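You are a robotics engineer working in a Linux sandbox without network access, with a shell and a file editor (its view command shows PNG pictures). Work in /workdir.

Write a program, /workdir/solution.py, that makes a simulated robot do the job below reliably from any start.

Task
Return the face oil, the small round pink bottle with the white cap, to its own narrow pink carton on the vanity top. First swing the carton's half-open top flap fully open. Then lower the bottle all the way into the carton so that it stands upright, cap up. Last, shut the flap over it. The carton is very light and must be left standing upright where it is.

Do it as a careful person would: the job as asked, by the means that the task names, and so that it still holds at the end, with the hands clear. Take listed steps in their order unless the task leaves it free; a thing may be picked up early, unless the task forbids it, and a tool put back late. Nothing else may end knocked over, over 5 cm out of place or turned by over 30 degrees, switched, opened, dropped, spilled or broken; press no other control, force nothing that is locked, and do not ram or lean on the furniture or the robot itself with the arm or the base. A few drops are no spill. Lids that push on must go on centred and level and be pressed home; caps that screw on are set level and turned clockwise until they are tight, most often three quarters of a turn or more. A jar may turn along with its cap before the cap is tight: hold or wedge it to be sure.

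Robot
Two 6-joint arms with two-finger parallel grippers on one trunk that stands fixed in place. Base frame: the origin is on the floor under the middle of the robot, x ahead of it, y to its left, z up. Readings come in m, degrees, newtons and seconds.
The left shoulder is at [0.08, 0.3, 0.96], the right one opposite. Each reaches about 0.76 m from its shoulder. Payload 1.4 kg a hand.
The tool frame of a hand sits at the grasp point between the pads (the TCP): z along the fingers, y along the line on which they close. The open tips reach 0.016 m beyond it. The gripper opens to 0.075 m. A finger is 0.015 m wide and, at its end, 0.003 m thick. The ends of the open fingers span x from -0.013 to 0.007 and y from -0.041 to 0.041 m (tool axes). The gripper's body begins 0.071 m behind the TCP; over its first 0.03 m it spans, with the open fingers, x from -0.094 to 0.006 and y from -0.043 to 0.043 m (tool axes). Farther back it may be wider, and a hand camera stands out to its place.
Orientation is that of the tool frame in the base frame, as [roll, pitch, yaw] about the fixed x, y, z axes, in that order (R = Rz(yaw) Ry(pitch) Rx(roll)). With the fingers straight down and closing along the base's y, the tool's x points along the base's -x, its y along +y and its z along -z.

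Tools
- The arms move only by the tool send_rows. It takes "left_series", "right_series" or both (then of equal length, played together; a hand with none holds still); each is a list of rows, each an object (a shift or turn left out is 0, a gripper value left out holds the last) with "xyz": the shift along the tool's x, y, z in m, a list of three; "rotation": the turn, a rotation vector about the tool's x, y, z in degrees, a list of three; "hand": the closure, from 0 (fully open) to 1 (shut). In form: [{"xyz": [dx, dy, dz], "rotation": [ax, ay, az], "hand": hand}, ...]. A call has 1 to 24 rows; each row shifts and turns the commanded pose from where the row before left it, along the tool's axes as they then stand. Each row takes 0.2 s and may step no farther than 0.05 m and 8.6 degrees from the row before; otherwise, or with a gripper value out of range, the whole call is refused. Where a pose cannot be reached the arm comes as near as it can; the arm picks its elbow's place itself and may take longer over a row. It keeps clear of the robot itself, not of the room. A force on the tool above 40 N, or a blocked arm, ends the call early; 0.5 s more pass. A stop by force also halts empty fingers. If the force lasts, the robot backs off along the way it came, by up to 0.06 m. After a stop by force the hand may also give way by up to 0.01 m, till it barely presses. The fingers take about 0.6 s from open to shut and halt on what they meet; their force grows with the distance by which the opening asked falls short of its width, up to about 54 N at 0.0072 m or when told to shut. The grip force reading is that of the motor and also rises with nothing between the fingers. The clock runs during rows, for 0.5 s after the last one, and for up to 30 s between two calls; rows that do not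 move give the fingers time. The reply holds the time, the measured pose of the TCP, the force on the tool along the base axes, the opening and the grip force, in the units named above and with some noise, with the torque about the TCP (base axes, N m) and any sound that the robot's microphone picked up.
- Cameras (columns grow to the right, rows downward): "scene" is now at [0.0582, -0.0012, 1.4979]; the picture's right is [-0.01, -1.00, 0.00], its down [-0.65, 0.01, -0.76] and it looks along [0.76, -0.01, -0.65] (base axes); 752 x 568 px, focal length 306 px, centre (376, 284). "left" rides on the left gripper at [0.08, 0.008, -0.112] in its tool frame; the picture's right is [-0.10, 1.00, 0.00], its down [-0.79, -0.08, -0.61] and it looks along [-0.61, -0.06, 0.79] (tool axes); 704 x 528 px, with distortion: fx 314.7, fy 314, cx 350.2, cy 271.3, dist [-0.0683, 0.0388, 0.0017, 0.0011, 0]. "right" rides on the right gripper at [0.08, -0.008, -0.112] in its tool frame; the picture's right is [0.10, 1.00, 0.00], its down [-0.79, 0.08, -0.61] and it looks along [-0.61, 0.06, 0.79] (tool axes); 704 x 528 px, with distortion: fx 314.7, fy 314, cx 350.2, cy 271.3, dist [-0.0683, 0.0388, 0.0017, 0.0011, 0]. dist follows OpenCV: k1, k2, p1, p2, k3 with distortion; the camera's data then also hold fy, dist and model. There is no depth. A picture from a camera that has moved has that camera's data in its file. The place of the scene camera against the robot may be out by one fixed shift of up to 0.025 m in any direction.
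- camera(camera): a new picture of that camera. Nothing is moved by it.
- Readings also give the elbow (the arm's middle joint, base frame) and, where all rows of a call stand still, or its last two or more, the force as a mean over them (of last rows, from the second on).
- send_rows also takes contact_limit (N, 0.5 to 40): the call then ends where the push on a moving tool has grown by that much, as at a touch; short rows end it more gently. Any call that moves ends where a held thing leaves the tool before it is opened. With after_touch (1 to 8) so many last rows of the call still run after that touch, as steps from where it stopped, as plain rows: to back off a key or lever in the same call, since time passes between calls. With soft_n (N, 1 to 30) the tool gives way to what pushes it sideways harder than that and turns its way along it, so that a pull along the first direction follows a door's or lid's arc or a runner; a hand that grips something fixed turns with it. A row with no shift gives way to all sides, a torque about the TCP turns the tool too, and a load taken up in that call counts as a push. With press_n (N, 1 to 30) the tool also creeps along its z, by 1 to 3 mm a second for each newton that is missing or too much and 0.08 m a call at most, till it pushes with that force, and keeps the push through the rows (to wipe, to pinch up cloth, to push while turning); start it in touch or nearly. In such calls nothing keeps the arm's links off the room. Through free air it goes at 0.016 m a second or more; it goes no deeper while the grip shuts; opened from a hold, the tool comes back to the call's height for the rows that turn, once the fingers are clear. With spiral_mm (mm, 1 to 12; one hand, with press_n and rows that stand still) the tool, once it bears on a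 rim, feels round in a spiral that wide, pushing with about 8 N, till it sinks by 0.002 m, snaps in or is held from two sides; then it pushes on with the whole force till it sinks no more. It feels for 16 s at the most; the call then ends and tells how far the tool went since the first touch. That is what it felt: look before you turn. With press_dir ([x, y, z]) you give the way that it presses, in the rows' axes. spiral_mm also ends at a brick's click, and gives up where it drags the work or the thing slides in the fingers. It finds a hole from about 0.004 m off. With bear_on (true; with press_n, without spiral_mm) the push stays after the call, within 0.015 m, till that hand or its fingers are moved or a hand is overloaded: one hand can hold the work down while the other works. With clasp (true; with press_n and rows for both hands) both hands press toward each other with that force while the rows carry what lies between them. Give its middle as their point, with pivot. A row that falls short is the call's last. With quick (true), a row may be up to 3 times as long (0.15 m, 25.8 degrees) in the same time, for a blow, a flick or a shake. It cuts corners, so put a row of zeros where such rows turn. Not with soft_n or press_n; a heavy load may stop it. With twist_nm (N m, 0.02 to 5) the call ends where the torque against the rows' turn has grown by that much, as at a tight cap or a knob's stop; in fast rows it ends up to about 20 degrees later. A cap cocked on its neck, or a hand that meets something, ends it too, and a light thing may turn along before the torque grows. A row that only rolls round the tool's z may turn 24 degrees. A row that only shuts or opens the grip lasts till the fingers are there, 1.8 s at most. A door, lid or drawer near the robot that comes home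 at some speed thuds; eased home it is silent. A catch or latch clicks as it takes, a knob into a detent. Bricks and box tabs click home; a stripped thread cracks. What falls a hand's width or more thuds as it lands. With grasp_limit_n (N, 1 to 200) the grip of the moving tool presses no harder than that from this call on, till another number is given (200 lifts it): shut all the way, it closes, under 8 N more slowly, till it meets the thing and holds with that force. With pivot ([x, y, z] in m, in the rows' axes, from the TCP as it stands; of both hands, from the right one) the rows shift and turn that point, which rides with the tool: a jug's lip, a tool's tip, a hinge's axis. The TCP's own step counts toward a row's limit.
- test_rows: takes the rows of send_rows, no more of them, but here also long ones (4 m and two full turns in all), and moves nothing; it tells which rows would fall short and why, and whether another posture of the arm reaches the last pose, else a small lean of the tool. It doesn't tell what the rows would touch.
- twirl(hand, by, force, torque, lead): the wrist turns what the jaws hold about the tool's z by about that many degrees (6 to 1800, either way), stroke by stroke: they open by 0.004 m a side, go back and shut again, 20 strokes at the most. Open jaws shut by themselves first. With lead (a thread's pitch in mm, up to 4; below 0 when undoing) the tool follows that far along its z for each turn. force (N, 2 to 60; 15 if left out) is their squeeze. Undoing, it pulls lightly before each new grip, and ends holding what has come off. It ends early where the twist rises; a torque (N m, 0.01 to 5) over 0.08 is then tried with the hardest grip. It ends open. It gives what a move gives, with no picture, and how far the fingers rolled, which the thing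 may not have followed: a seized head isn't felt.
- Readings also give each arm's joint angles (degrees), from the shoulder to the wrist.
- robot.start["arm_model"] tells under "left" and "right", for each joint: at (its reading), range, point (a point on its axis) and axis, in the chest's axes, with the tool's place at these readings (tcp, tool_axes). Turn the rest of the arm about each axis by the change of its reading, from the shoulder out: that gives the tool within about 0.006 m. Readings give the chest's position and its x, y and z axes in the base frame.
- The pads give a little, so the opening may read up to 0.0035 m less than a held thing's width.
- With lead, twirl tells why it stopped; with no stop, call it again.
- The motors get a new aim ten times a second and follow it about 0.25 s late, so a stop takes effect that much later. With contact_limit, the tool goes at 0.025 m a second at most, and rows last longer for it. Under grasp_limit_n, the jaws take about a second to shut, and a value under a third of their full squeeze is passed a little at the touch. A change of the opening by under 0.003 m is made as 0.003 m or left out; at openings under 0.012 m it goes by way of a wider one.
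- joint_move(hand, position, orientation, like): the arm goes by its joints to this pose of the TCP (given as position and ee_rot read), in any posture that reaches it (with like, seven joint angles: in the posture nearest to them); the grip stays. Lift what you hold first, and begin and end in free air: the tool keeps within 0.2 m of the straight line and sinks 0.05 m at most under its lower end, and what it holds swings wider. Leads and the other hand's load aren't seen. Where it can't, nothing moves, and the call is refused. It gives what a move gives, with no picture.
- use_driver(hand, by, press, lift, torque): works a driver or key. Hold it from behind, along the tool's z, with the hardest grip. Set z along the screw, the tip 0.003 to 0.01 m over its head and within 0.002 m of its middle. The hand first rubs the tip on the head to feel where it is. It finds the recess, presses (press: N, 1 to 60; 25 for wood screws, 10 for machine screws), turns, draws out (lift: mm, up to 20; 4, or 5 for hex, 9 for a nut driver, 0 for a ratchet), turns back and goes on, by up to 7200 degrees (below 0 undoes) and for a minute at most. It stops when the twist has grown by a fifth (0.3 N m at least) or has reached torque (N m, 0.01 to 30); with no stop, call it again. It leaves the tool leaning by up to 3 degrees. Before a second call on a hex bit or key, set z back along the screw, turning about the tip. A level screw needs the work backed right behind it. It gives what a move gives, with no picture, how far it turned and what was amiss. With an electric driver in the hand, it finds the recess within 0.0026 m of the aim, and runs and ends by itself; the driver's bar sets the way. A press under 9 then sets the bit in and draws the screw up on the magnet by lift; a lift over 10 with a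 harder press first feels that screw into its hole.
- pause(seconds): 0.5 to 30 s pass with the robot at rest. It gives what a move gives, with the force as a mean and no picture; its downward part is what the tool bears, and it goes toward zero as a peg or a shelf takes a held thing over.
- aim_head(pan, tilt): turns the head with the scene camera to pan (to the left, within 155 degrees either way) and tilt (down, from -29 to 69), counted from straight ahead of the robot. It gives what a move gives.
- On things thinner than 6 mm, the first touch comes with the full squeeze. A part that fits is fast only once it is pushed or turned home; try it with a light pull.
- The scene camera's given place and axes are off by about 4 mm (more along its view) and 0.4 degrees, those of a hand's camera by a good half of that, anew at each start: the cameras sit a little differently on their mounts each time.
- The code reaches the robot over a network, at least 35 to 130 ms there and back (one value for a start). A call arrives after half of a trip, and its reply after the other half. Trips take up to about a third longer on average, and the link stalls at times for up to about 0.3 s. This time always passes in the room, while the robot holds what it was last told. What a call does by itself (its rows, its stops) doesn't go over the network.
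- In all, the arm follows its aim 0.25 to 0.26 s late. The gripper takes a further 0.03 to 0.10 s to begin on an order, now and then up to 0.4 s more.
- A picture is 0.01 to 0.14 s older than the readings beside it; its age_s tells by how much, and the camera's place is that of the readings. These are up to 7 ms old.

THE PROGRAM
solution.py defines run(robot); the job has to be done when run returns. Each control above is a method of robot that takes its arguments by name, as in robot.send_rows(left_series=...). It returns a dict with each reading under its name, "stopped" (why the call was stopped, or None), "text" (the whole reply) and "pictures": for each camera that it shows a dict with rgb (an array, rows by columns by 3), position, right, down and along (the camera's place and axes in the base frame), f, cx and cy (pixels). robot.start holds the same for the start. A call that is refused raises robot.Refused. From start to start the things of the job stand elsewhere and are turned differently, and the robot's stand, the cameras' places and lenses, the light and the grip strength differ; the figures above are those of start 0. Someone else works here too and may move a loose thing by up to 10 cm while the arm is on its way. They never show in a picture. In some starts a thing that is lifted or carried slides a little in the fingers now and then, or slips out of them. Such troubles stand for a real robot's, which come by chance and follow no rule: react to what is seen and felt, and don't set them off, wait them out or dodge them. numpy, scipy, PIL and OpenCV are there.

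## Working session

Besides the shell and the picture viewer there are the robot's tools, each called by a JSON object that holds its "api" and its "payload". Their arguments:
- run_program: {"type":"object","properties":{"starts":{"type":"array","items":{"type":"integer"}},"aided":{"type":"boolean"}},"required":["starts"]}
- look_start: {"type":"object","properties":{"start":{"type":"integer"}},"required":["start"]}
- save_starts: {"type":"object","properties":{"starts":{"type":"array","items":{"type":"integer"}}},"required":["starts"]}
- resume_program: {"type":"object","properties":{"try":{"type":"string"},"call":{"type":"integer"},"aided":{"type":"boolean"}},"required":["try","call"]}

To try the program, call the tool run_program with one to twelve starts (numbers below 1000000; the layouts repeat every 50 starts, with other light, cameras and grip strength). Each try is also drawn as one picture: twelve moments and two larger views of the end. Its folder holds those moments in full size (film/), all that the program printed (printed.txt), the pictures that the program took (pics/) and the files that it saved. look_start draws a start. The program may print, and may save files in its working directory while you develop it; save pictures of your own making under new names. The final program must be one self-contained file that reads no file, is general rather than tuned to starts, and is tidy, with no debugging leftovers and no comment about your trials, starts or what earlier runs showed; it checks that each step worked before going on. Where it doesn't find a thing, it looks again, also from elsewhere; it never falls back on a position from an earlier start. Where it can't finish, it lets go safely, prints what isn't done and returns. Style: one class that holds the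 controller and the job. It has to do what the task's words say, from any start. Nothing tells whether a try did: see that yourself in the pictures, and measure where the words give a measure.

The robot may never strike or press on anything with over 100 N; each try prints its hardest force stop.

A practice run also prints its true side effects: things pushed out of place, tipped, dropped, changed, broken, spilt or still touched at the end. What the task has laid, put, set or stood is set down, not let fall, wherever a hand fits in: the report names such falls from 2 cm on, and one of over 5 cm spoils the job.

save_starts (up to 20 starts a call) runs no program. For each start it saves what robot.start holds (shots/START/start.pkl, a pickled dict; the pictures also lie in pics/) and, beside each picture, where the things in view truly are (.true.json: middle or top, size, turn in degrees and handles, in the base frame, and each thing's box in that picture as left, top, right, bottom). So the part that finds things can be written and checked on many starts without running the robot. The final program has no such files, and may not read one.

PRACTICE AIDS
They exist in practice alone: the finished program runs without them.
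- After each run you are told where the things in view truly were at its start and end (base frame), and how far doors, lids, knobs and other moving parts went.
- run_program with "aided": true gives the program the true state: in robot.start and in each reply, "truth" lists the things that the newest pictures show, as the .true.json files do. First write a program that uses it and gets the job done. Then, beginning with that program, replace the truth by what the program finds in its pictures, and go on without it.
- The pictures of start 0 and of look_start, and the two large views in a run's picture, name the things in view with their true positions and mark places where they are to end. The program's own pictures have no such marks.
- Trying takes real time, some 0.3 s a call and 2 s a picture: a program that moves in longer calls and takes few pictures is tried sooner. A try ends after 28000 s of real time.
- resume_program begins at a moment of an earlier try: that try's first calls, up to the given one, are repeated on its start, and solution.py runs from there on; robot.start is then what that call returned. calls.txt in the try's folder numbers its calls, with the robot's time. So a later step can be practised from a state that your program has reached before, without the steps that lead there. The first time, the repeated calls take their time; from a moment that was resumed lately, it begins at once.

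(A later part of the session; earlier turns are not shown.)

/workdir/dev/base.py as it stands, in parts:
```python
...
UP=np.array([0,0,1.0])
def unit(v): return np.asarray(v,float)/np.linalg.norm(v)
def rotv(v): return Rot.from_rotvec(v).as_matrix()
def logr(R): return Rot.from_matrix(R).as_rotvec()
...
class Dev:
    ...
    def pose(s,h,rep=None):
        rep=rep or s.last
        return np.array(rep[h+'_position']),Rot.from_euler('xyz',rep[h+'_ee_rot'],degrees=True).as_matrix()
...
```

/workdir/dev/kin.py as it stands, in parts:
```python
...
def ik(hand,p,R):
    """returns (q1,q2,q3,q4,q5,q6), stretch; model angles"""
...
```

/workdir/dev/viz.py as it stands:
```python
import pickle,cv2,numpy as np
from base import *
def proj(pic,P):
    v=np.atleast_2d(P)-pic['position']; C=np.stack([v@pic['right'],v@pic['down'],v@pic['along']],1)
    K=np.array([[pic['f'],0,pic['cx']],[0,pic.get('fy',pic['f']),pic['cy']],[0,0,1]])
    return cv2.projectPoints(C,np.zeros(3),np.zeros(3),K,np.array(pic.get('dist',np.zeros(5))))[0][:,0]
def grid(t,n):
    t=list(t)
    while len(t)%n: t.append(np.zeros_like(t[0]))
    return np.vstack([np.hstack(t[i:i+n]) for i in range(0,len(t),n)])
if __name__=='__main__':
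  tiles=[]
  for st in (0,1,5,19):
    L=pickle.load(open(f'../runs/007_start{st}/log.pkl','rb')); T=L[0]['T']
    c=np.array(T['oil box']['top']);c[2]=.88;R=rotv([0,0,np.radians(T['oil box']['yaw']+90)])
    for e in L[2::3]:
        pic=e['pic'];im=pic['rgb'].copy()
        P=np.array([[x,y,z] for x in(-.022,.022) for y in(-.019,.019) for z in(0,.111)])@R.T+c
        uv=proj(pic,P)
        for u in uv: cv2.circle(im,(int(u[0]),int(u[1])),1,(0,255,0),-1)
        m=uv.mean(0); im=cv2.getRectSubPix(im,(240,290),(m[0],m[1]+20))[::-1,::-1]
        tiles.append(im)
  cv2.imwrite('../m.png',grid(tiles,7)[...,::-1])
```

View /workdir/m.png

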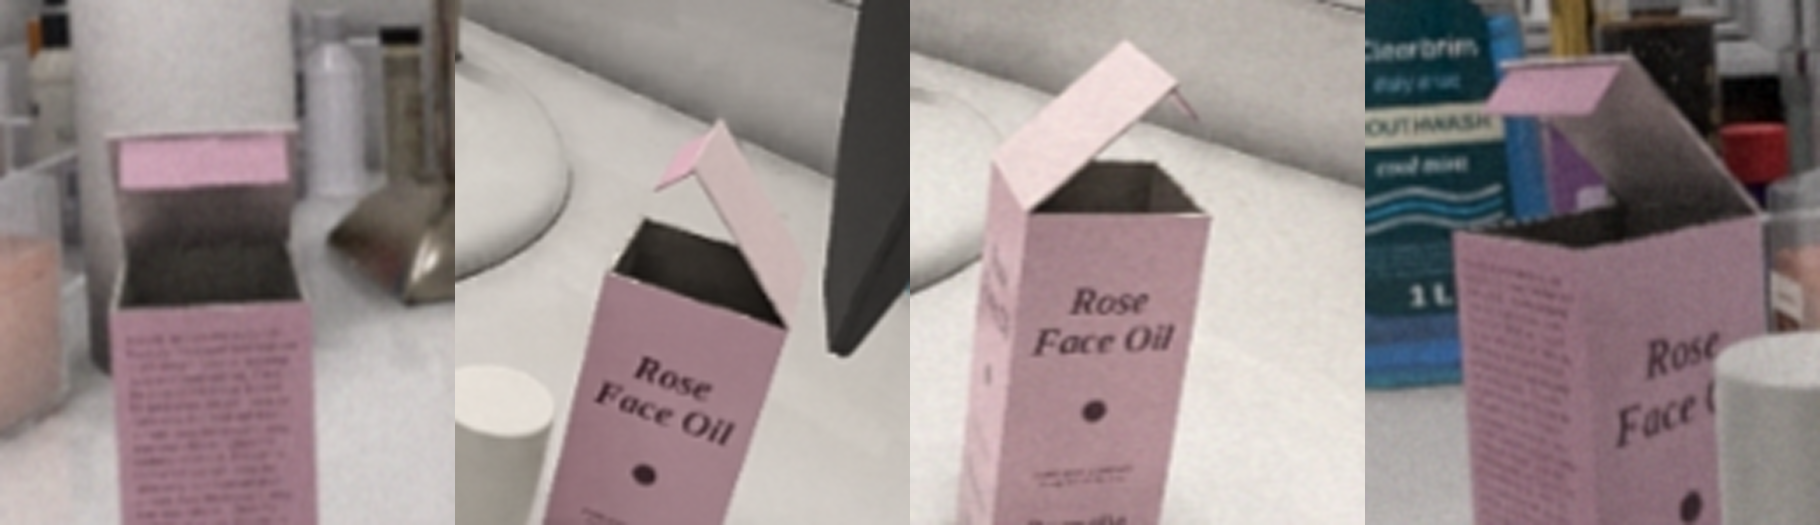

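```bash
cd /workdir/dev; cat > vis.py <<'E'
import numpy as np, cv2
from types import SimpleNamespace
from base import unit,rotv,logr,UP
TOP=0.88
BOX=np.array([0.022,0.019,0.111])
FLAP,TAB_AT,TAB,TAB_HALF=0.044,0.0425,0.010,0.017
BODY_R,CAP_R,SHOULDER,CAP_FOOT,BOTTLE_H=0.015,0.012,0.072,0.078,0.105
BACK,PINK,DARK,CAP,LINING=range(5)

def frame(R=None,p=(0,0,0)):
    T=np.eye(4); T[:3,3]=p
    if R is not None: T[:3,:3]=R
    return T
def twist(v): return frame(cv2.Rodrigues(np.array(v[3:6],float))[0],v[:3])
def carry(T,P): return P@T[:3,:3].T+T[:3,3]
def inverse(T): return frame(T[:3,:3].T,-T[:3,:3].T@T[:3,3])
def flap_frame(angle):
    c,s=np.cos(angle),np.sin(angle)
    return frame([[c,0,s],[0,1,0],[-s,0,c]],[BOX[0],0,BOX[2]])

def prepare(data):
    rgb=data['rgb'].astype(np.float32)+2
    soft=cv2.GaussianBlur(rgb,(0,0),0.7)
    logs=np.log(soft); grey=logs.mean(2)
    few=logs[::4,::4].reshape(-1,3); g=few.mean(1)
    few=few[(g>np.median(g))&(few.max(1)<np.log(252))]
    u,v=few[:,0]-few[:,1],few[:,2]-few[:,1]; cu,cv=np.median(u),np.median(v)
    for _ in range(3):
        near=np.hypot(u-cu,v-cv)<0.04
        if near.any(): cu,cv=u[near].mean(),v[near].mean()
    u,v=logs[...,0]-logs[...,1]-cu,logs[...,2]-logs[...,1]-cv
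    along,across=0.89*u+0.45*v,0.89*v-0.45*u
    white=np.median(few.mean(1))
    pink=np.clip((along-0.02)/0.12,0,1)*np.exp(-(across/(0.025+0.25*np.abs(along)))**4)
    pink*=np.clip((0.8-along)/0.2,0,1)*np.clip((grey-white+1.5)/0.4,0,1)
    pic=SimpleNamespace(rgb=rgb,maps=np.dstack([pink,grey-white]).astype(np.float32),
        f=np.array([data['f'],data.get('fy',data['f'])]),c=np.array([data['cx'],data['cy']])-0.5*('dist' not in data),
        dist=np.array(data.get('dist',np.zeros(5)),float),mask=np.zeros(grey.shape,np.float32))
    U,_,Vt=np.linalg.svd(np.column_stack([data['right'],data['down'],data['along']]))
    pic.pose=frame(U@Vt,data['position'])
    return pic
def project(pic,P):
    z=np.maximum(P[...,2],1e-3); x,y=np.clip(P[...,0]/z,-2,2),np.clip(P[...,1]/z,-2,2)
    k1,k2,p1,p2,k3=pic.dist; r=x*x+y*y; k=1+r*(k1+r*(k2+r*k3))
    return np.stack([x*k+2*p1*x*y+p2*(r+2*x*x),y*k+p1*(r+2*y*y)+2*p2*x*y],-1)*pic.f+pic.c
def rays(pic,uv):
    d=np.concatenate([(uv-pic.c)/pic.f,np.ones(uv.shape[:-1]+(1,))],-1)
    for _ in range(3): d[...,:2]+=(uv-project(pic,d))/pic.f
    return d
def sample(img,uv):
    m=uv.reshape(uv.shape[0],-1,2).astype(np.float32)
    out=cv2.remap(img,m[...,0],m[...,1],cv2.INTER_LINEAR,borderMode=cv2.BORDER_REPLICATE)
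    return out.reshape(uv.shape[:-1]+img.shape[2:])
def panels():
    a,b,h=BOX; out=[]
    ring=np.array([[a,-b,0],[a,b,0],[-a,b,0],[-a,-b,0]])
    for i in range(4): out.append(('carton',ring[i],ring[(i+1)%4]-ring[i],h*UP,PINK,DARK))
    out.append(('flap',np.array([0,-b,0]),np.array([0,2*b,0]),np.array([-FLAP,0,0]),PINK,LINING))
    out.append(('flap',np.array([-TAB_AT,-TAB_HALF,0]),np.array([0,2*TAB_HALF,0]),-TAB*UP,PINK,LINING))
    return out
def drums(): return [(BODY_R,0,SHOULDER,PINK),(CAP_R,SHOULDER,CAP_FOOT,PINK),(CAP_R,CAP_FOOT,BOTTLE_H,CAP)]
def cast(parts,d):
    """first surface along rays d: (depth, surface number, kind)"""
    depth=np.full(len(d),9.0); face=np.full(len(d),-1); kind=np.full(len(d),BACK)
    def hit(ok,t,n,k):
        ok=ok&(t>0.01)&(t<depth); depth[ok]=t[ok]; face[ok]=n; kind[ok]=np.broadcast_to(k,ok.shape)[ok]
    for n,(part,o,e1,e2,outer,inner) in enumerate(panels()):
        if part not in parts: continue
        T=inverse(parts[part]); eye=T[:3,3]-o; v=d@T[:3,:3].T; nrm=np.cross(e1,e2); vn=v@nrm
        t=-(eye@nrm)/(vn+1e-15); q=eye+t[:,None]*v; a,b=q@e1/(e1@e1),q@e2/(e2@e2)
        hit((a>=0)&(a<=1)&(b>=0)&(b<=1),t,n,np.where(vn<0,outer,inner))
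    if 'bottle' in parts:
        T=inverse(parts['bottle']); eye=T[:3,3]; v=d@T[:3,:3].T
        A=(v[:,:2]**2).sum(1); B=v[:,:2]@eye[:2]
        for r,z0,z1,k in drums():
            disc=B*B-A*(eye[:2]@eye[:2]-r*r); root=np.sqrt(np.maximum(disc,0))
            ends=(np.array([[z0],[z1]])-eye[2])/(v[:,2]+1e-12)
            t0,t1=np.maximum((-B-root)/A,ends.min(0)),np.minimum((-B+root)/A,ends.max(0))
            hit((disc>0)&(t0<t1),t0,10+k,k)
    return depth,face,kind
def outline(pic,parts,spacing):
    """visible edge samples of the model"""
    P,D,N=[],[],[]
    def line(part,a,b):
        a,b=np.array(a,float),np.array(b,float)
        ends=project(pic,carry(parts[part],np.array([a,b]))); n=int(min(np.linalg.norm(ends[1]-ends[0]),600)/spacing)
        for t in (np.arange(n)+0.5)/max(n,1): P.append(a+t*(b-a)); D.append(unit(b-a)); N.append(part)
    for part,o,e1,e2,_,_ in panels():
        if part not in parts: continue
        line(part,o,o+e2); line(part,o+e2,o+e2+e1)
        if part=='carton': line(part,o,o+e1)
        else: line(part,o+e1,o+e1+e2)
    if 'bottle' in parts:
        eye=inverse(parts['bottle'])[:3,3]; az=np.arctan2(eye[1],eye[0]); far=np.hypot(*eye[:2])
        for r,z0,z1 in((BODY_R,0.004,SHOULDER-0.005),(CAP_R,CAP_FOOT+0.001,BOTTLE_H-0.002)):
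            for s in(-1,1):
                a=az+s*np.arccos(min(r/far,1)); q=r*np.array([np.cos(a),np.sin(a),0]); line('bottle',q+z0*UP,q+z1*UP)
        for r,z in((BODY_R-0.001,0),(CAP_R,CAP_FOOT),(CAP_R-0.0005,BOTTLE_H)):
            n=int(2*np.pi*r*pic.f[0]/np.linalg.norm(eye-z*UP)/spacing)+1
            for a in az+np.arange(n)*2*np.pi/n:
                if abs(np.cos(a-az))>0.5: P.append([r*np.cos(a),r*np.sin(a),z]); D.append([-np.sin(a),np.cos(a),0]); N.append('bottle')
    P,D,N=np.array(P).reshape(-1,3),np.array(D).reshape(-1,3),np.array(N)
    C=placed(parts,P,N); uv=project(pic,C); t=project(pic,placed(parts,P+1e-4*D,N))-uv
    t/=np.linalg.norm(t,axis=1,keepdims=True)+1e-12; n=t[:,::-1]*[1,-1]
    off=np.array([-2.5,-1.0,1.0,2.5]); probe=uv[:,None]+off[:,None]*n[:,None]
    _,face,kind=[a.reshape(-1,4) for a in cast(parts,rays(pic,probe.reshape(-1,2)))]
    depth=cast(parts,C/C[:,2:])[0]
    h,w=pic.mask.shape
    ok=(face[:,0]==face[:,1])&(face[:,2]==face[:,3])&(face[:,1]!=face[:,2])&(depth>C[:,2]-0.004)
    ok&=(uv>5).all(1)&(uv[:,0]<w-6)&(uv[:,1]<h-6)&(C[:,2]>0.03)
    if len(uv): ok&=sample(pic.mask,uv[:,None])[:,0]==0
    return SimpleNamespace(P=P[ok],part=N[ok],uv=uv[ok],t=t[ok],n=n[ok],kind=kind[ok][:,1:3],face=face[ok][:,1:3])
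def placed(parts,P,names):
    C=np.zeros_like(P)
    for name,T in parts.items():
        m=names==name; C[m]=carry(T,P[m])
    return C
#            BACK PINK DARK CAP LINING
PINKNESS=np.array([0,1,0,0,0.7]); LIGHTNESS=np.array([0,0,-1,0,0])
def match(pic,e,reach):
    """offset along normal of the best picture edge for each sample, and its weight"""
    pad=3; off=np.arange(-2*(reach+pad),2*(reach+pad)+1)/2
    grid=e.uv[:,None,None]+off[:,None,None]*e.n[:,None,None]+np.array([-1.2,0,1.2])[:,None]*e.t[:,None,None]
    def step(img,w):
        prof=sample(img,grid).mean(2); c=np.cumsum(prof,1); i=np.arange(2*pad,len(off)-2*pad)
        return (c[:,i+w]-c[:,i]-c[:,i-1]+c[:,i-w-1])/w
    d=step(pic.maps,5); dp=PINKNESS[e.kind[:,1]]-PINKNESS[e.kind[:,0]]; dl=LIGHTNESS[e.kind[:,1]]-LIGHTNESS[e.kind[:,0]]
    colour=step(pic.rgb,2); sharp=np.linalg.norm(colour,axis=2)
    plain=(np.abs(dp)<0.5)&(dl==0)
    score=np.where(dl[:,None]!=0,np.clip(dl[:,None]*d[...,1]/1.0,0,None),np.sign(dp)[:,None]*d[...,0]*1.5)
    score[plain]=sharp[plain]/40*(reach<=3)
    off=off[2*pad:-2*pad]; rows=np.arange(len(score))
    best=np.argmax(score*np.exp(-0.35*(off/reach)**2),1); strength=np.clip(score[rows,best],0,1)
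    way=step(pic.rgb,5)[rows,best]; slope=np.maximum(np.einsum('nkc,nc->nk',colour,way),0)
    slope*=np.exp(-0.5*((off-off[best][:,None])/1.6)**2)
    w=np.maximum(slope-0.5*slope.max(1,keepdims=True),0)+1e-9
    at=(w*off).sum(1)/w.sum(1)
    return at,np.where(strength>0.15,strength,0)*np.where(plain,0.6,1)
def template(pic,parts,step):
    corners=[carry(T,np.array([[x,y,z] for x in xs for y in(-.022,.022) for z in zs])) for n,T in parts.items()
             for xs,zs in [{'carton':((-.022,.022),(0,.111)),'flap':((-.044,0),(-.01,0)),'bottle':((-.018,.018),(0,.105))}[n]]]
    uv=project(pic,np.vstack(corners)); size=np.ptp(uv,axis=0).max(); band=max(2,int(0.06*size/step))
    lo=(np.maximum(uv.min(0),-60)//step).astype(int)-band-1; hi=(np.minimum(uv.max(0),np.array(pic.mask.shape[::-1])+60)//step).astype(int)+band+2
    g=np.stack(np.meshgrid(np.arange(lo[0],hi[0]),np.arange(lo[1],hi[1])),-1)*step+(step-1)/2
    kind=cast(parts,rays(pic,g.reshape(-1,2)))[2].reshape(g.shape[:2])
    near=cv2.dilate((kind!=BACK).astype(np.uint8),np.ones((2*band+1,)*2,np.uint8))>0
    pink=np.select([kind==PINK,kind==LINING,near],[1.0,0.2,-1.0],0).astype(np.float32)
    dark=np.select([kind==DARK,kind==PINK,kind==CAP],[1.0,-0.3,-1.0],0).astype(np.float32)
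    return lo,pink,dark
def slide(pic,parts,reach,step):
    """best shift (px) of the model over the picture and its score"""
    lo,pink,dark=template(pic,parts,step); r=int(reach/step)+1; h,w=pink.shape
    if not hasattr(pic,'small') or pic.small[0]!=step:
        free=(1-pic.mask)[...,None]
        m=np.dstack([np.minimum(pic.maps[...,0]*1.5,1)-0.4,np.clip((-pic.maps[...,1]-0.7)/0.5,0,1)*1.3-0.3])*free
        H,W=np.array(m.shape[:2])//step; pic.small=step,cv2.resize(m[:H*step,:W*step].astype(np.float32),(W,H),interpolation=cv2.INTER_AREA)
    M=np.float32([[1,0,r-lo[0]],[0,1,r-lo[1]]]); win=cv2.warpAffine(pic.small[1],M,(w+2*r,h+2*r),flags=cv2.INTER_NEAREST)
    s=cv2.matchTemplate(win,np.dstack([pink,dark]),cv2.TM_CCORR)/max((pink>0).sum(),1)
    j,i=np.unravel_index(np.argmax(s),s.shape)
    return (np.array([i,j])-r)*step,s[j,i]
def refine(pic,place,x,x0,info,reaches,spacing=5,noise=1.2):
    """Gauss-Newton on edges; place(x) -> parts in camera frame"""
    x=x.copy(); H=info; support=0
    for reach in reaches:
        parts=place(x); e=outline(pic,parts,spacing)
        if len(e.P)<8: return x,info,0,e
        at,w0=match(pic,e,reach)
        def res(parts): return ((project(pic,placed(parts,e.P,e.part))-e.uv)*e.n).sum(1)
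        J=np.column_stack([res(place(x+1e-5*d)) for d in np.eye(len(x))])/1e-5
        dx=np.zeros(len(x))
        for scale in np.geomspace(reach*0.7,max(0.5,reach/5),5):
            w=w0/(1+((J@dx-at)/scale)**2)**1.5/(noise*max(1,reach/3))**2
            H=J.T@(J*w[:,None])+info; dx=np.linalg.solve(H,J.T@(w*at)+info@(x0-x))
        x+=dx; e.res=at-J@dx; e.w=w0; e.at=at
        support=np.mean((w0>0)*np.exp(-0.5*(e.res/0.8)**2))
    return x,H,support,e
def finger_hulls(opening):
    prof=[(0.016,-0.006,0.005,0.003),(-0.03,-0.04,0.006,0.014),(-0.058,-0.09,0.007,0.026)]
    return [np.array([[x,s*(opening/2+t),z] for z,x0,x1,th in prof for x in(x0,x1) for t in(0,th)]) for s in(-1,1)]
def hide(pic,T,opening,margin):
    body=np.array([[x,y,z] for x in(-0.094,0.007) for y in(-0.055,0.055) for z in(-0.06,-0.1)])
    for P in finger_hulls(opening)+[body]:
        C=carry(T,P); C=C[C[:,2]>0.02]
        if len(C)>2:
            h=cv2.convexHull(project(pic,C).astype(np.int32)); cv2.fillConvexPoly(pic.mask,h,1); cv2.polylines(pic.mask,[h],True,1,2*margin)
E
cat > fit1.py <<'E'
import pickle,time,sys
from vis import *
from viz import grid
from scipy.spatial.transform import Rotation as Rot
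def draw(pic,e,half=(120,145),z=1):
    im=np.clip(pic.rgb,0,255).astype(np.uint8); m=e.uv.mean(0) if len(e.uv) else pic.c
    im[pic.mask>0]=im[pic.mask>0]*[1,1,.6]
    if z!=1: im=cv2.resize(im,None,fx=z,fy=z,interpolation=cv2.INTER_CUBIC)
    if hasattr(e,'res'):
      for u,n,a,r,w in zip(e.uv,e.n,e.at,e.res,e.w):
        q=(u+n*(a-r)+.5)*z; im[int(np.clip(q[1],0,im.shape[0]-1)),int(np.clip(q[0],0,im.shape[1]-1))]=(0,255,0) if w>0 and abs(r)<1 else (255,255,0) if w==0 else (255,0,0)
    return cv2.getRectSubPix(im,(int(2*half[0]*z),int(2*half[1]*z)),(float(round(m[0]*z))+.5,float(round(m[1]*z))+.5))[::-1,::-1].copy()
if __name__=='__main__':
  out=[];tiles=[]
  for st in (0,1,5,19):
    L=pickle.load(open(f'../runs/007_start{st}/log.pkl','rb')); T=L[0]['T']
    c=np.array(T['oil box']['top']);c[2]=.88;C=frame(rotv([0,0,np.radians(T['oil box']['yaw']+90)]),c)
    b=np.array(T['face oil bottle']['centre']);b[2]=.88
    for k,en in enumerate(L[2:]):
        t0=time.time();pic=prepare(en['pic']);h=en['cam'];s=en['state']
        tcp=frame(Rot.from_euler('xyz',s[h+'_ee_rot'],degrees=True).as_matrix(),s[h+'_position']); mount=inverse(tcp)@pic.pose
        hide(pic,inverse(mount),0.075,6)
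        def place(x):
            W=inverse(pic.pose@twist(x)); return {'carton':W@C,'flap':W@C@flap_frame(x[6]),'bottle':W@frame(None,b+[x[7],x[8],0])}
        x0=np.r_[np.zeros(6),np.pi/4,0,0]; info=np.diag(1/np.r_[[.01]*3,[.08]*3,.1,.001,.001]**2)
        p=place(x0); del p['bottle']
        sh,sc=slide(pic,p,60,3); mid=carry(p['carton'],np.array([0,0,.07])); d0=unit(mid); d1=unit(rays(pic,project(pic,mid)+sh))
        x=x0.copy(); x[3:6]=np.cross(d1,d0)
        x,H,sup,e=refine(pic,place,x,x0,info,(10,8,5,3,2,2))
        cam=pic.pose@twist(x); true=cam@inverse(mount); sd=np.sqrt(np.diag(np.linalg.inv(H)))
        print(st,en['tag'],'%.2f %.2f'%(sc,sup),'dp',((true[:3,3]-tcp[:3,3])*1e3).round(1),'dr',np.degrees(logr(tcp[:3,:3].T@true[:3,:3])).round(1),'flap %.1f'%np.degrees(x[6]),(x[7:]*1e3).round(1),np.degrees(sd[3:6]).round(1)) if k%2==0 and st<2 else 0
        out.append(dict(st=st,h=h,tcp=tcp,true=true,mount=mount,q=s[h+'_joint angles'],x=x,H=H-info,e=e,pose=pic.pose,sup=sup,C=C,b=b,model=L[0]['model'][h],cmd=en['cmd']))
        if k%3==0: tiles.append(draw(pic,e))
  print(time.time()-t0,np.round([o['sup'] for o in out],2))
  pickle.dump(out,open('fit1.pkl','wb')); cv2.imwrite('../m.png',grid(tiles,7)[...,::-1])
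E
python3 fit1.py
```

```text
Traceback (most recent call last):
  File "/workdir/dev/fit1.py", line 29, in <module>
    x,H,sup,e=refine(pic,place,x,x0,info,(10,8,5,3,2,2))
              ~~~~~~^^^^^^^^^^^^^^^^^^^^^^^^^^^^^^^^^^^^
  File "/workdir/dev/vis.py", line 167, in refine
    at,w0=match(pic,e,reach)
          ~~~~~^^^^^^^^^^^^^
  File "/workdir/dev/vis.py", line 134, in match
    way=step(pic.rgb,5)[rows,best]; slope=np.maximum(np.einsum('nkc,nc->nk',colour,way),0)
        ~~~~~~~~~~~~~~~^^^^^^^^^^^
IndexError: index 29 is out of bounds for axis 1 with size 29
```

```bash
cd /workdir/dev; sed -i 's/i=np.arange(2\*pad,len(off)-2\*pad)/i=np.arange(2*pad,prof.shape[1]-2*pad)/' vis.py; python3 fit1.py
```

```text
0 left0 0.80 0.81 dp [-1.9  0.7 -2.6] dr [-0.7 -0.9  2.2] flap 42.9 [0.2 0.3] [0.5 0.4 0.2]
0 left2 0.86 0.77 dp [-1.  -0.2  0.3] dr [-0.5  0.1  1.9] flap 44.3 [0.1 0.3] [0.4 0.5 0.2]
0 left4 0.94 0.83 dp [-0.6  1.5 -1.2] dr [-0.5 -0.4  2.3] flap 43.5 [-0.4 -0.2] [0.4 0.4 0.2]
0 left6 0.86 0.81 dp [-1.   0.6 -2.4] dr [-0.6 -1.2  1.8] flap 42.7 [0.1 0.5] [0.4 0.3 0.2]
0 left8 0.91 0.78 dp [ 0.1 -0.1 -2.4] dr [-0.7 -1.   1.8] flap 42.8 [0.1 0.5] [0.4 0.3 0.2]
0 right0 0.78 0.89 dp [-0.5 -7.4 -9.5] dr [ 1.6  2.6 -3.1] flap 43.8 [-0.   0.2] [0.2 0.3 0.2]
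0 right2 0.95 0.76 dp [-3.  -5.4 -6.3] dr [ 1.5  2.3 -3.8] flap 44.3 [0.1 0.2] [0.2 0.3 0.2]
0 right4 0.94 0.78 dp [-2.3 -5.1 -5.8] dr [ 1.7  2.5 -3.5] flap 44.3 [0.1 0.3] [0.2 0.3 0.2]
0 right6 0.92 0.79 dp [-3.7 -5.6 -4.7] dr [ 2.7  1.1 -4. ] flap 44.1 [0. 0.] [0.6 0.5 0.3]
0 right8 0.83 0.86 dp [-1.4 -7.1 -6.8] dr [ 2.2  2.1 -3.4] flap 43.1 [0.  0.1] [0.3 0.3 0.2]
1 left0 0.78 0.89 dp [  3.8   6.6 -12. ] dr [-0.9  3.8 -2.3] flap 45.1 [0. 0.] [0.5 0.5 0.3]
1 left2 0.80 0.92 dp [  3.8   5.1 -10.9] dr [-1.6  3.5 -2. ] flap 45.5 [-0.1 -0.4] [0.2 0.3 0.2]
1 left4 0.69 0.87 dp [  9.7   8.7 -10.2] dr [-3.7  1.2  0.7] flap 45.1 [-0.1  0.7] [0.3 0.3 0.1]
1 left6 0.83 0.89 dp [  3.5   1.7 -14.1] dr [ 0.3  3.7 -3.5] flap 46.0 [0. 0.] [0.6 0.6 0.2]
1 left8 0.73 0.87 dp [  2.1   6.8 -10.4] dr [ 1.6  3.5 -2.5] flap 45.0 [0. 0.] [0.6 0.9 0.4]
1 right0 0.76 0.83 dp [-3.9 -2.5 -2.3] dr [-1.  -0.2 -1.9] flap 47.3 [0.2 0.1] [0.5 0.3 0.2]
1 right2 0.76 0.94 dp [-3.3 -0.9  0.2] dr [-0.9 -1.  -1.3] flap 46.2 [0.1 0. ] [0.4 0.3 0.2]
1 right4 0.71 0.80 dp [-3.8 -2.9 -1.3] dr [-1.  -0.2 -1.6] flap 47.1 [0.2 0.1] [0.4 0.3 0.2]
1 right6 0.76 0.80 dp [-4.3 -1.5 -0.9] dr [-0.8 -0.  -1.3] flap 47.3 [ 0.2 -0. ] [0.5 0.4 0.2]
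1 right8 0.79 0.89 dp [-4.2 -2.4 -1.8] dr [-0.9 -0.5 -1.8] flap 46.7 [ 0.3 -0. ] [0.5 0.3 0.2]
0.08217692375183105 [0.81 0.75 0.77 0.8  0.83 0.78 0.81 0.79 0.78 0.79 0.89 0.88 0.76 0.78
 0.78 0.84 0.79 0.9  0.86 0.79 0.89 0.91 0.92 0.93 0.87 0.9  0.89 0.89
 0.87 0.94 0.83 0.88 0.94 0.86 0.8  0.88 0.8  0.89 0.89 0.9  0.75 0.76
 0.76 0.83 0.78 0.78 0.68 0.75 0.73 0.81 0.8  0.82 0.76 0.88 0.82 0.78
 0.84 0.84 0.8  0.83 0.84 0.82 0.79 0.88 0.86 0.81 0.86 0.87 0.82 0.83
 0.88 0.86 0.86 0.83 0.88 0.86 0.83 0.84 0.83 0.87]
```

View /workdir/m.png

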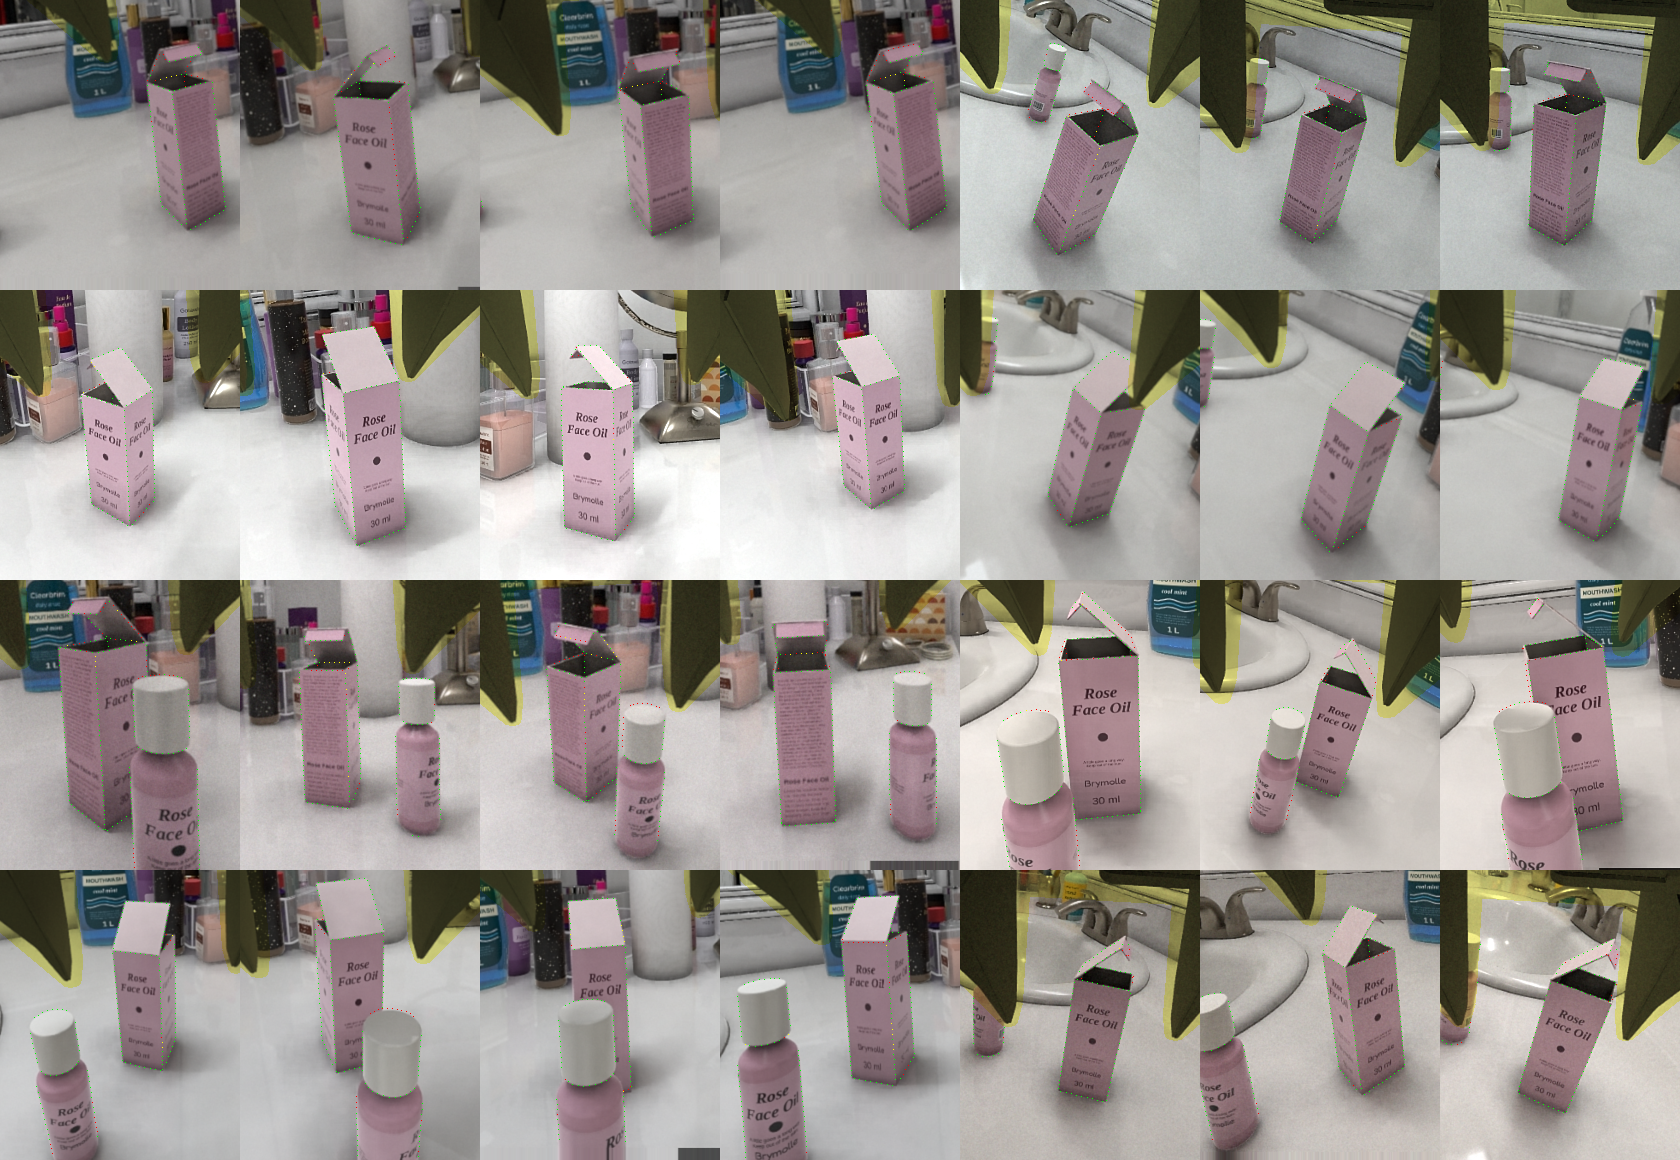

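```bash
cd /workdir/dev; cat > ba.py <<'E'
import pickle,sys
from vis import *
from types import SimpleNamespace as NS
out=pickle.load(open('fit1.pkl','rb'))
pic=NS(f=np.array([314.7,314.]),c=np.array([350.2,271.3]),dist=np.array([-0.0683,0.0388,0.0017,0.0011,0]))
def jac(m,q):
    R=np.eye(3);t=np.zeros(3);A=[]
    for ax,pt,a0,a in zip(m['axis'],m['point'],m['at'],q):
        if np.linalg.norm(ax)<.5: continue
        pt=np.array(pt); A.append((R@unit(ax),R@pt+t+[0,0,.96]))
        r=rotv(unit(ax)*np.radians(a-a0)); t=t+R@(pt-r@pt); R=R@r
    return A
def apply(A,dq):
    T=np.eye(4)
    for (ax,pt),d in zip(A,dq): r=rotv(ax*d); T=T@frame(r,pt-r@pt)
    return T
names='a b h fl fw fz tx tw tl br cr z0 z1 z2 cx cy f bias'.split()
def dims(e,g):
    P=e.P.copy(); c=e.part=='carton'; P[c]*=1+g[:3]/BOX
    f=(e.part=='flap')&(np.abs(e.P[:,2])<1e-9); P[f,0]*=1+g[3]/FLAP; P[f,1]*=1+g[4]/BOX[1]; P[f,2]+=g[5]
    t=(e.part=='flap')&~f; P[t,0]-=g[6]; P[t,1]*=1+g[7]/TAB_HALF; P[t,2]*=1+g[8]/TAB
    b=e.part=='bottle'; lo=b&(e.P[:,2]<0.075); hi=b&~lo; P[lo,:2]*=1+g[9]/BODY_R; P[hi,:2]*=1+g[10]/CAP_R
    for z,k in((0,11),(CAP_FOOT,12),(BOTTLE_H,13)): P[b&(np.abs(e.P[:,2]-z)<1e-6),2]+=g[k]
    return P
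starts=sorted({o['st'] for o in out}); G=len(names); S=5+2*12
sig_p,sig_r=float(sys.argv[1])/1e3,np.radians(float(sys.argv[2]))
n=G+S*len(starts)+6*len(out)
sig=np.r_[[.002]*14,1,1,.5,1e-4,np.tile(np.r_[.0003,.0003,.005,.0003,.0003,np.tile(np.r_[[.04]*6,[.002]*3,[.004]*3],2)],len(starts)),np.tile([sig_p]*3+[sig_r]*3,len(out))]
for o in out: o['A']=jac(o['model'],o['q'])
def res(o,v):
    g,s,a,r=v[:G],v[G:G+5],v[G+5:G+17],v[G+17:]
    W=inverse(apply(o['A'],a[:6])@o['tcp']@twist(r)@o['mount']@twist(a[6:]))
    C=o['C']@twist([s[0],s[1],0,0,0,s[2]]); e=o['e']
    parts={'carton':W@C,'flap':W@C@frame(None,[g[0],0,g[2]])@flap_frame(np.pi/4),'bottle':W@frame(None,o['b']+[s[3],s[4],0])}
    p=NS(f=pic.f+g[16],c=pic.c+g[14:16],dist=pic.dist)
    return ((project(p,placed(parts,dims(e,g),e.part))-e.uv)*e.n).sum(1)-e.at
x=np.zeros(n)
for it in range(9):
    H=np.diag(1/sig**2); b=-x/sig**2; allr=[]
    for k,o in enumerate(out):
        s0=G+S*starts.index(o['st']); a0=s0+5+12*(o['h']=='right'); r0=G+S*len(starts)+6*k
        I=np.r_[0:G,s0:s0+5,a0:a0+12,r0:r0+6]; v=x[I]; r=res(o,v)
        J=np.column_stack([res(o,v+1e-6*d)-r for d in np.eye(len(I))])/1e-6
        w=o['e'].w/(1+(r/max(.5,30/3**it))**2)**1.5/0.7**2
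        H[np.ix_(I,I)]+=J.T@(J*w[:,None]); b[I]-=J.T@(w*r); allr+=list(r[o['e'].w>0])
    x+=np.linalg.solve(H,b)
sd=np.sqrt(np.diag(np.linalg.inv(H)))
print('mad',np.median(np.abs(allr)))
print({k:round(v*(1e3 if i<14 else 1),2).item() for i,(k,v) in enumerate(zip(names,x))})
for i,st in enumerate(starts):
    for j in(0,1):
        a=x[G+S*i+5+12*j:][:12]; R=np.array([x[G+S*len(starts)+6*k:][:6] for k,o in enumerate(out) if o['st']==st and (o['h']=='right')==j])
        print(st,j,'dq',np.degrees(a[:6]).round(1),'mount',(a[6:9]*1e3).round(1),np.degrees(a[9:]).round(1),'resid',(R[:,:3].std(0)*1e3).round(1),np.degrees(R[:,3:].std(0)).round(2))
pickle.dump((x[G+S*len(starts):].reshape(-1,6)),open('ba.pkl','wb'))
E
python3 ba.py 2 0.6
```

```text
mad 0.1543549344230512
{'a': 0.04, 'b': -0.02, 'h': 0.73, 'fl': 0.07, 'fw': 0.27, 'fz': 0.01, 'tx': 0.02, 'tw': -0.69, 'tl': 1.82, 'br': -0.28, 'cr': -0.11, 'z0': 0.91, 'z1': 0.1, 'z2': -0.24, 'cx': 0.44, 'cy': -0.51, 'f': 0.18, 'bias': 0.0}
0 0 dq [ 0.2 -0.2  0.6 -0.4  0.5 -1.9] mount [-1.1  0.3 -0.6] [-0.1  0.   0.1] resid [0.5 1.1 0.9] [0.14 0.12 0.17]
0 1 dq [ 0.8  0.3  0.3  1.4  2.7 -3.1] mount [-0.5  0.6 -0.6] [ 0. -0. -0.] resid [0.8 1.2 0.8] [0.12 0.15 0.17]
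1 0 dq [-0.5  2.1 -2.1  3.7  1.4  1.3] mount [0.8 1.9 4.1] [ 0.1 -0.  -0.1] resid [0.9 1.4 1.2] [0.2  0.22 0.24]
1 1 dq [-0.3 -0.9  1.1 -0.1 -1.3 -1.8] mount [ 0.  -0.1 -0.1] [-0.1  0.  -0. ] resid [0.2 0.7 0.4] [0.13 0.06 0.12]
5 0 dq [-1.2  0.3  0.1  1.2 -2.8 -0.4] mount [1.1 1.5 1.4] [ 0.1  0.  -0. ] resid [0.6 0.7 0.5] [0.15 0.09 0.11]
5 1 dq [ 0.4  0.1  0.4  0.1  0.2 -3.2] mount [ 0.2 -1.   1.5] [-0.  0. -0.] resid [0.5 1.  0.4] [0.06 0.06 0.06]
19 0 dq [-0.1  0.1  0.1  0.5 -0.3  1.7] mount [-0.4  0.6  0. ] [0. 0. 0.] resid [0.3 0.7 0.4] [0.16 0.1  0.14]
19 1 dq [-0.3  2.3 -1.6  3.3  1.6 -4.3] mount [-0.7  2.2  2.1] [0.1 0.1 0. ] resid [1.2 1.6 1.5] [0.15 0.19 0.17]
```

```bash
cd /workdir/dev; python3 - <<'E'
import pickle,numpy as np
from base import *
from kin import ik
out=pickle.load(open('fit1.pkl','rb')); R=pickle.load(open('ba.pkl','rb'))
np.set_printoptions(linewidth=200,suppress=True)
for k,o in enumerate(out):
    if (o['st'],o['h']) not in((1,'left'),(19,'right'),(0,'right')): continue
    q=ik(o['h'],o['tcp'][:3,3],o['tcp'][:3,:3])[0]; qc=ik(o['h'],*o['cmd'])[0]
    T=o['tcp']; r=R[k]; q2=ik(o['h'],T[:3,3]+T[:3,:3]@r[:3],T[:3,:3]@rotv(r[3:]))[0]
    po=out[k-1]; qp=ik(po['h'],po['tcp'][:3,3],po['tcp'][:3,:3])[0]
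    print(o['st'],'q',q.round(0),'move',(q-qp).round(0),'q-cmd',(q-qc).round(2),'res',(T[:3,:3]@r[:3]*1e3).round(1),(q2-q).round(1))
E
```

```text
0 q [ 24.   2. 107.  21.  13. -10.] move [ 68.  -5.  17. -14.  -0.   1.] q-cmd [-0.51 -0.61  0.71  0.42 -0.24  0.24] res [ 1.2 -1.8 -0.8] [-0.4  0.3 -0.4  0.4  0.3 -0.2]
0 q [ 40.  -0. 104.  29. -16.  14.] move [ 16.  -3.  -3.   8. -29.  25.] q-cmd [-0.5   0.04  0.33  0.06  0.73 -0.31] res [-0.1 -0.1 -2.3] [ 0.   0.1  0.4 -0.4  0.  -0.3]
0 q [ 32.  14.  74.  54.   2. -18.] move [ -8.  15. -30.  25.  17. -32.] q-cmd [ 0.27 -0.66  0.87 -0.66 -0.37  0.12] res [-0.8  0.6  0.2] [ 0.2 -0.  -0.   0.1 -0.1 -0.1]
0 q [33. 27. 54. 66. -8. 14.] move [  1.  13. -20.  12. -10.  32.] q-cmd [-0.22 -0.76  0.68 -0.37  0.57 -0.17] res [-0.3  0.6  0.6] [ 0.2 -0.  -0.1  0.  -0.2  0.1]
0 q [ 27.  24.  67.  58.  10. -16.] move [ -6.  -3.  13.  -8.  19. -30.] q-cmd [ 0.13  0.14 -0.42  0.23 -0.05  0.26] res [0.3 0.6 1.1] [ 0.1  0.4 -0.8  0.6 -0.1  0. ]
0 q [34. 12. 81. 53. -6. -1.] move [  6. -12.  15.  -5. -16.  15.] q-cmd [-0.63  0.42 -0.28  0.43  0.91 -0.44] res [ 0.4 -0.5 -0.3] [-0.1  0.1 -0.   0.  -0.  -0. ]
0 q [33. 17. 74. 60. -6. 10.] move [-0.  5. -7.  7. -0. 11.] q-cmd [ 0.22 -0.88  0.92 -0.6  -0.09 -0.43] res [-1.1  1.6  0.9] [ 0.3 -0.2  0.1 -0.1 -0.2  0.2]
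0 q [ 24.  -0. 105.  28.   7.  -7.] move [ -9. -18.  31. -32.  13. -17.] q-cmd [ 0.01  0.52 -0.12  0.19 -0.08  0.12] res [-0.2  0.9 -0.8] [ 0.   0.1  0.1 -0.1  0.3 -0.1]
0 q [27. 11. 89. 43.  6. -4.] move [  3.  11. -16.  15.  -1.   3.] q-cmd [-0.43 -0.76  0.89 -0.65  0.52 -0.35] res [ 1.2 -0.9  0.4] [-0.2  0.2 -0.3  0.2  0.1 -0. ]
0 q [29. 22. 69. 60.  2. -3.] move [  2.  12. -20.  17.  -4.   0.] q-cmd [-0.43 -0.77  0.84 -0.63  0.67 -0.44] res [ 0.8 -0.7  1.5] [-0.1 -0.  -0.3  0.1 -0.   0.2]
1 q [-34.  29.  54.  57. -10.  13.] move [-63.   7. -15.  -4. -13.  16.] q-cmd [ 0.26 -0.74  0.38 -0.47  0.27 -0.33] res [0.5 0.8 0.4] [ 0.1  0.3 -0.6  0.5  0.2 -0.2]
1 q [-44.  33.  54.  61.  11. -17.] move [-10.   4.  -0.   4.  21. -30.] q-cmd [ 0.34 -0.91  0.86 -0.55 -0.31  0.37] res [1.2 0.5 1.4] [ 0.1  0.1 -0.5  0.2  0.   0.3]
1 q [-30.  30.  56.  59. -12.   1.] move [ 13.  -3.   3.  -2. -23.  18.] q-cmd [-0.06  0.38  0.35 -0.47  0.5  -0.09] res [ 0.6 -1.3  0.9] [-0.2  0.7 -1.4  0.8  0.3  0.1]
1 q [-43.  34.  54.  51.  19. -21.] move [-13.   4.  -2.  -9.  31. -22.] q-cmd [ 0.15 -0.8   1.08 -0.08 -0.05  0.12] res [-0.2 -0.4  0.1] [-0.   0.1 -0.2  0.1 -0.2  0.1]
1 q [-54.  31.  66.  47.  36. -38.] move [-11.  -3.  12.  -4.  17. -17.] q-cmd [ 0.38  0.86 -0.35  0.22 -0.71  0.58] res [ 1.9  1.2 -1.4] [ 0.2 -0.3  0.9 -1.1 -0.1  0.8]
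1 q [-33.  37.  51.  60.  -8. -13.] move [ 20.   6. -15.  13. -44.  25.] q-cmd [-0.12 -0.68  0.36 -0.39  0.29 -0.35] res [-0.6 -1.8  2.1] [-0.3  0.4 -1.1  0.7  0.2 -0.1]
1 q [-25.  18.  86.  26. -31.  24.] move [  8. -19.  36. -34. -23.  36.] q-cmd [-0.31  0.7  -0.27  0.26  0.65 -0.21] res [-1.  -2.2 -2. ] [-0.3  0.6 -0.8  0.9  0.  -0.1]
1 q [-22.  30.  57.  53. -31.  32.] move [  2.  13. -29.  27.   0.   9.] q-cmd [-0.14 -0.62  1.   -0.99 -0.29 -0.44] res [-0.5 -1.3  1.2] [-0.1  0.3 -0.8  0.5 -0.3 -0.2]
1 q [-32.  32.  48.  71. -14.  46.] move [-10.   1. -10.  18.  17.  14.] q-cmd [ 0.16 -0.3  -0.28  0.07 -0.2  -0.51] res [1.7 0.9 1.4] [ 0.2  0.8 -1.6  0.9  0.1 -0.2]
1 q [-40.  21.  73.  45.   4.  -5.] move [ -8. -10.  25. -26.  18. -51.] q-cmd [ 0.39  0.79 -0.56  0.49 -0.47  0.18] res [ 0.8  1.2 -1.4] [ 0.2  0.2 -0.   0.1 -0.1  0.2]
19 q [ 42.  20.  71.  50. -11.  15.] move [ 79.  21. -35.  26. -27.  27.] q-cmd [-0.05 -0.33  0.13 -0.08  0.06  0.39] res [ 1.6 -0.6 -0.3] [-0.2  0.4 -0.5  0.3  0.1 -0.3]
19 q [ 32.  20.  77.  37.  13. -12.] move [ -9.  -0.   6. -13.  24. -26.] q-cmd [ 0.29 -0.14  0.31 -0.28 -0.35  0.35] res [-1.   1.4 -0.8] [ 0.2  0.3 -0.4  0.4  0.   0. ]
19 q [ 34.  27.  62.  57.   6. -17.] move [  2.   7. -15.  20.  -6.  -5.] q-cmd [-0.09 -0.5   0.41 -0.38  0.36  0.2 ] res [ 0.7 -1.   1.3] [-0.2  0.2 -0.6  0.5  0.2 -0. ]
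19 q [37. 31. 49. 66.  4. -5.] move [  3.   4. -13.   9.  -3.  12.] q-cmd [-0.28 -0.23  0.16 -0.51  0.4  -0.19] res [ 0.3 -0.6  1.1] [-0.   0.2 -0.6  0.5 -0.1 -0.1]
19 q [34. 23. 80. 29.  8. -7.] move [ -2.  -8.  31. -38.   4.  -2.] q-cmd [ 0.07  0.88  0.13  0.06 -0.26  0.31] res [-0.3  1.4 -1.1] [ 0.1  0.5 -0.6  0.6  0.  -0.1]
19 q [ 41.  20.  68.  48. -13.  35.] move [  7.  -3. -12.  20. -21.  42.] q-cmd [-0.32 -0.13  0.55 -0.31  0.55 -0.31] res [ 1.3  0.7 -0.8] [-0.   0.6 -0.7  0.3 -0.1 -0.3]
19 q [35. 32. 54. 68. -0.  1.] move [ -6.  12. -15.  19.  13. -35.] q-cmd [ 0.05 -0.85  0.38 -0.05 -0.18  0.15] res [-0.1  1.6  2.8] [ 0.2  0.2 -1.   0.5 -0.1  0.2]
19 q [36. 34. 53. 52.  0. -0.] move [  1.   1.  -0. -16.   1.  -1.] q-cmd [-0.36 -0.54 -0.72  0.92 -0.13  0.28] res [ 1.9 -0.5  1.9] [-0.2  1.  -2.2  1.5  0.1 -0.2]
19 q [ 38.  34.  52.  61.   2. -23.] move [  2.   0.  -1.  10.   2. -23.] q-cmd [-0.34  0.05 -0.33 -0.17  0.12  0.13] res [ 1.5 -2.4  2. ] [-0.4 -0.1 -0.3  0.2  0.3 -0. ]
19 q [ 27.  10.  95.  22.  19. -14.] move [-11. -24.  43. -39.  17.   9.] q-cmd [ 0.25  0.56 -0.31  0.62 -0.38 -0.37] res [-1.5  2.2 -3.3] [ 0.3  0.1  0.5 -0.4  0.   0.1]
```

```bash
cd /workdir/dev; cat > fo.py <<'E'
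import pickle
from vis import *
from viz import grid
from scipy.spatial.transform import Rotation as Rot
np.set_printoptions(linewidth=200,suppress=True)
tiles=[]
import matplotlib; matplotlib.use('Agg'); import matplotlib.pyplot as plt
fig,ax=plt.subplots(1,2,figsize=(14,7))
for st in(0,1,5,19):
  L=pickle.load(open(f'../runs/007_start{st}/log.pkl','rb'))
  for h in('left','right'):
    E=[e for e in L[2:] if e['cam']==h]; g=np.max([cv2.GaussianBlur(e['pic']['rgb'].mean(2),(0,0),.6) for e in E],0)
    pic=prepare(E[0]['pic']); s=E[0]['state']
    tcp=frame(Rot.from_euler('xyz',s[h+'_ee_rot'],degrees=True).as_matrix(),s[h+'_position']); M=inverse(tcp)@pic.pose
    m=(g<100).astype(np.uint8); m[372:]=0; m=cv2.morphologyEx(m,cv2.MORPH_OPEN,np.ones((2,2)))
    cs=sorted(cv2.findContours(m,0,1)[0],key=len)[-2:]
    for c in cs:
        c=c[:,0].astype(float); c=c[c[:,1]<365]; tip=c[c[:,1]<=c[:,1].min()].mean(0); sg=np.sign(tip[0]-350)
        d=rays(pic,c)@M[:3,:3].T; inner=(c[:,0]-tip[0])*sg<(c[:,1]-tip[1])*0.35
        P=M[:3,3]+d*((sg*0.0375-M[1,3])/d[:,1])[:,None]; ax[0].plot(P[inner,0]*1e3,P[inner,2]*1e3,'.',ms=1)
        P=M[:3,3]+d*((0.006-M[0,3])/d[:,0])[:,None]; ax[1].plot(P[~inner,1]*1e3*sg,P[~inner,2]*1e3,'.',ms=1)
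        print(st,h,tip,end=' ')
    print(M[:3,3].round(4))
for a in ax: a.grid(); a.set_aspect(1)
ax[0].set_xlim(-70,30);ax[0].set_ylim(-50,40)
plt.savefig('../m.png',dpi=80)
E
python3 fo.py
```

```text
Traceback (most recent call last):
  File "/workdir/dev/fo.py", line 7, in <module>
    import matplotlib; matplotlib.use('Agg'); import matplotlib.pyplot as plt
    ^^^^^^^^^^^^^^^^^
ModuleNotFoundError: No module named 'matplotlib'
```

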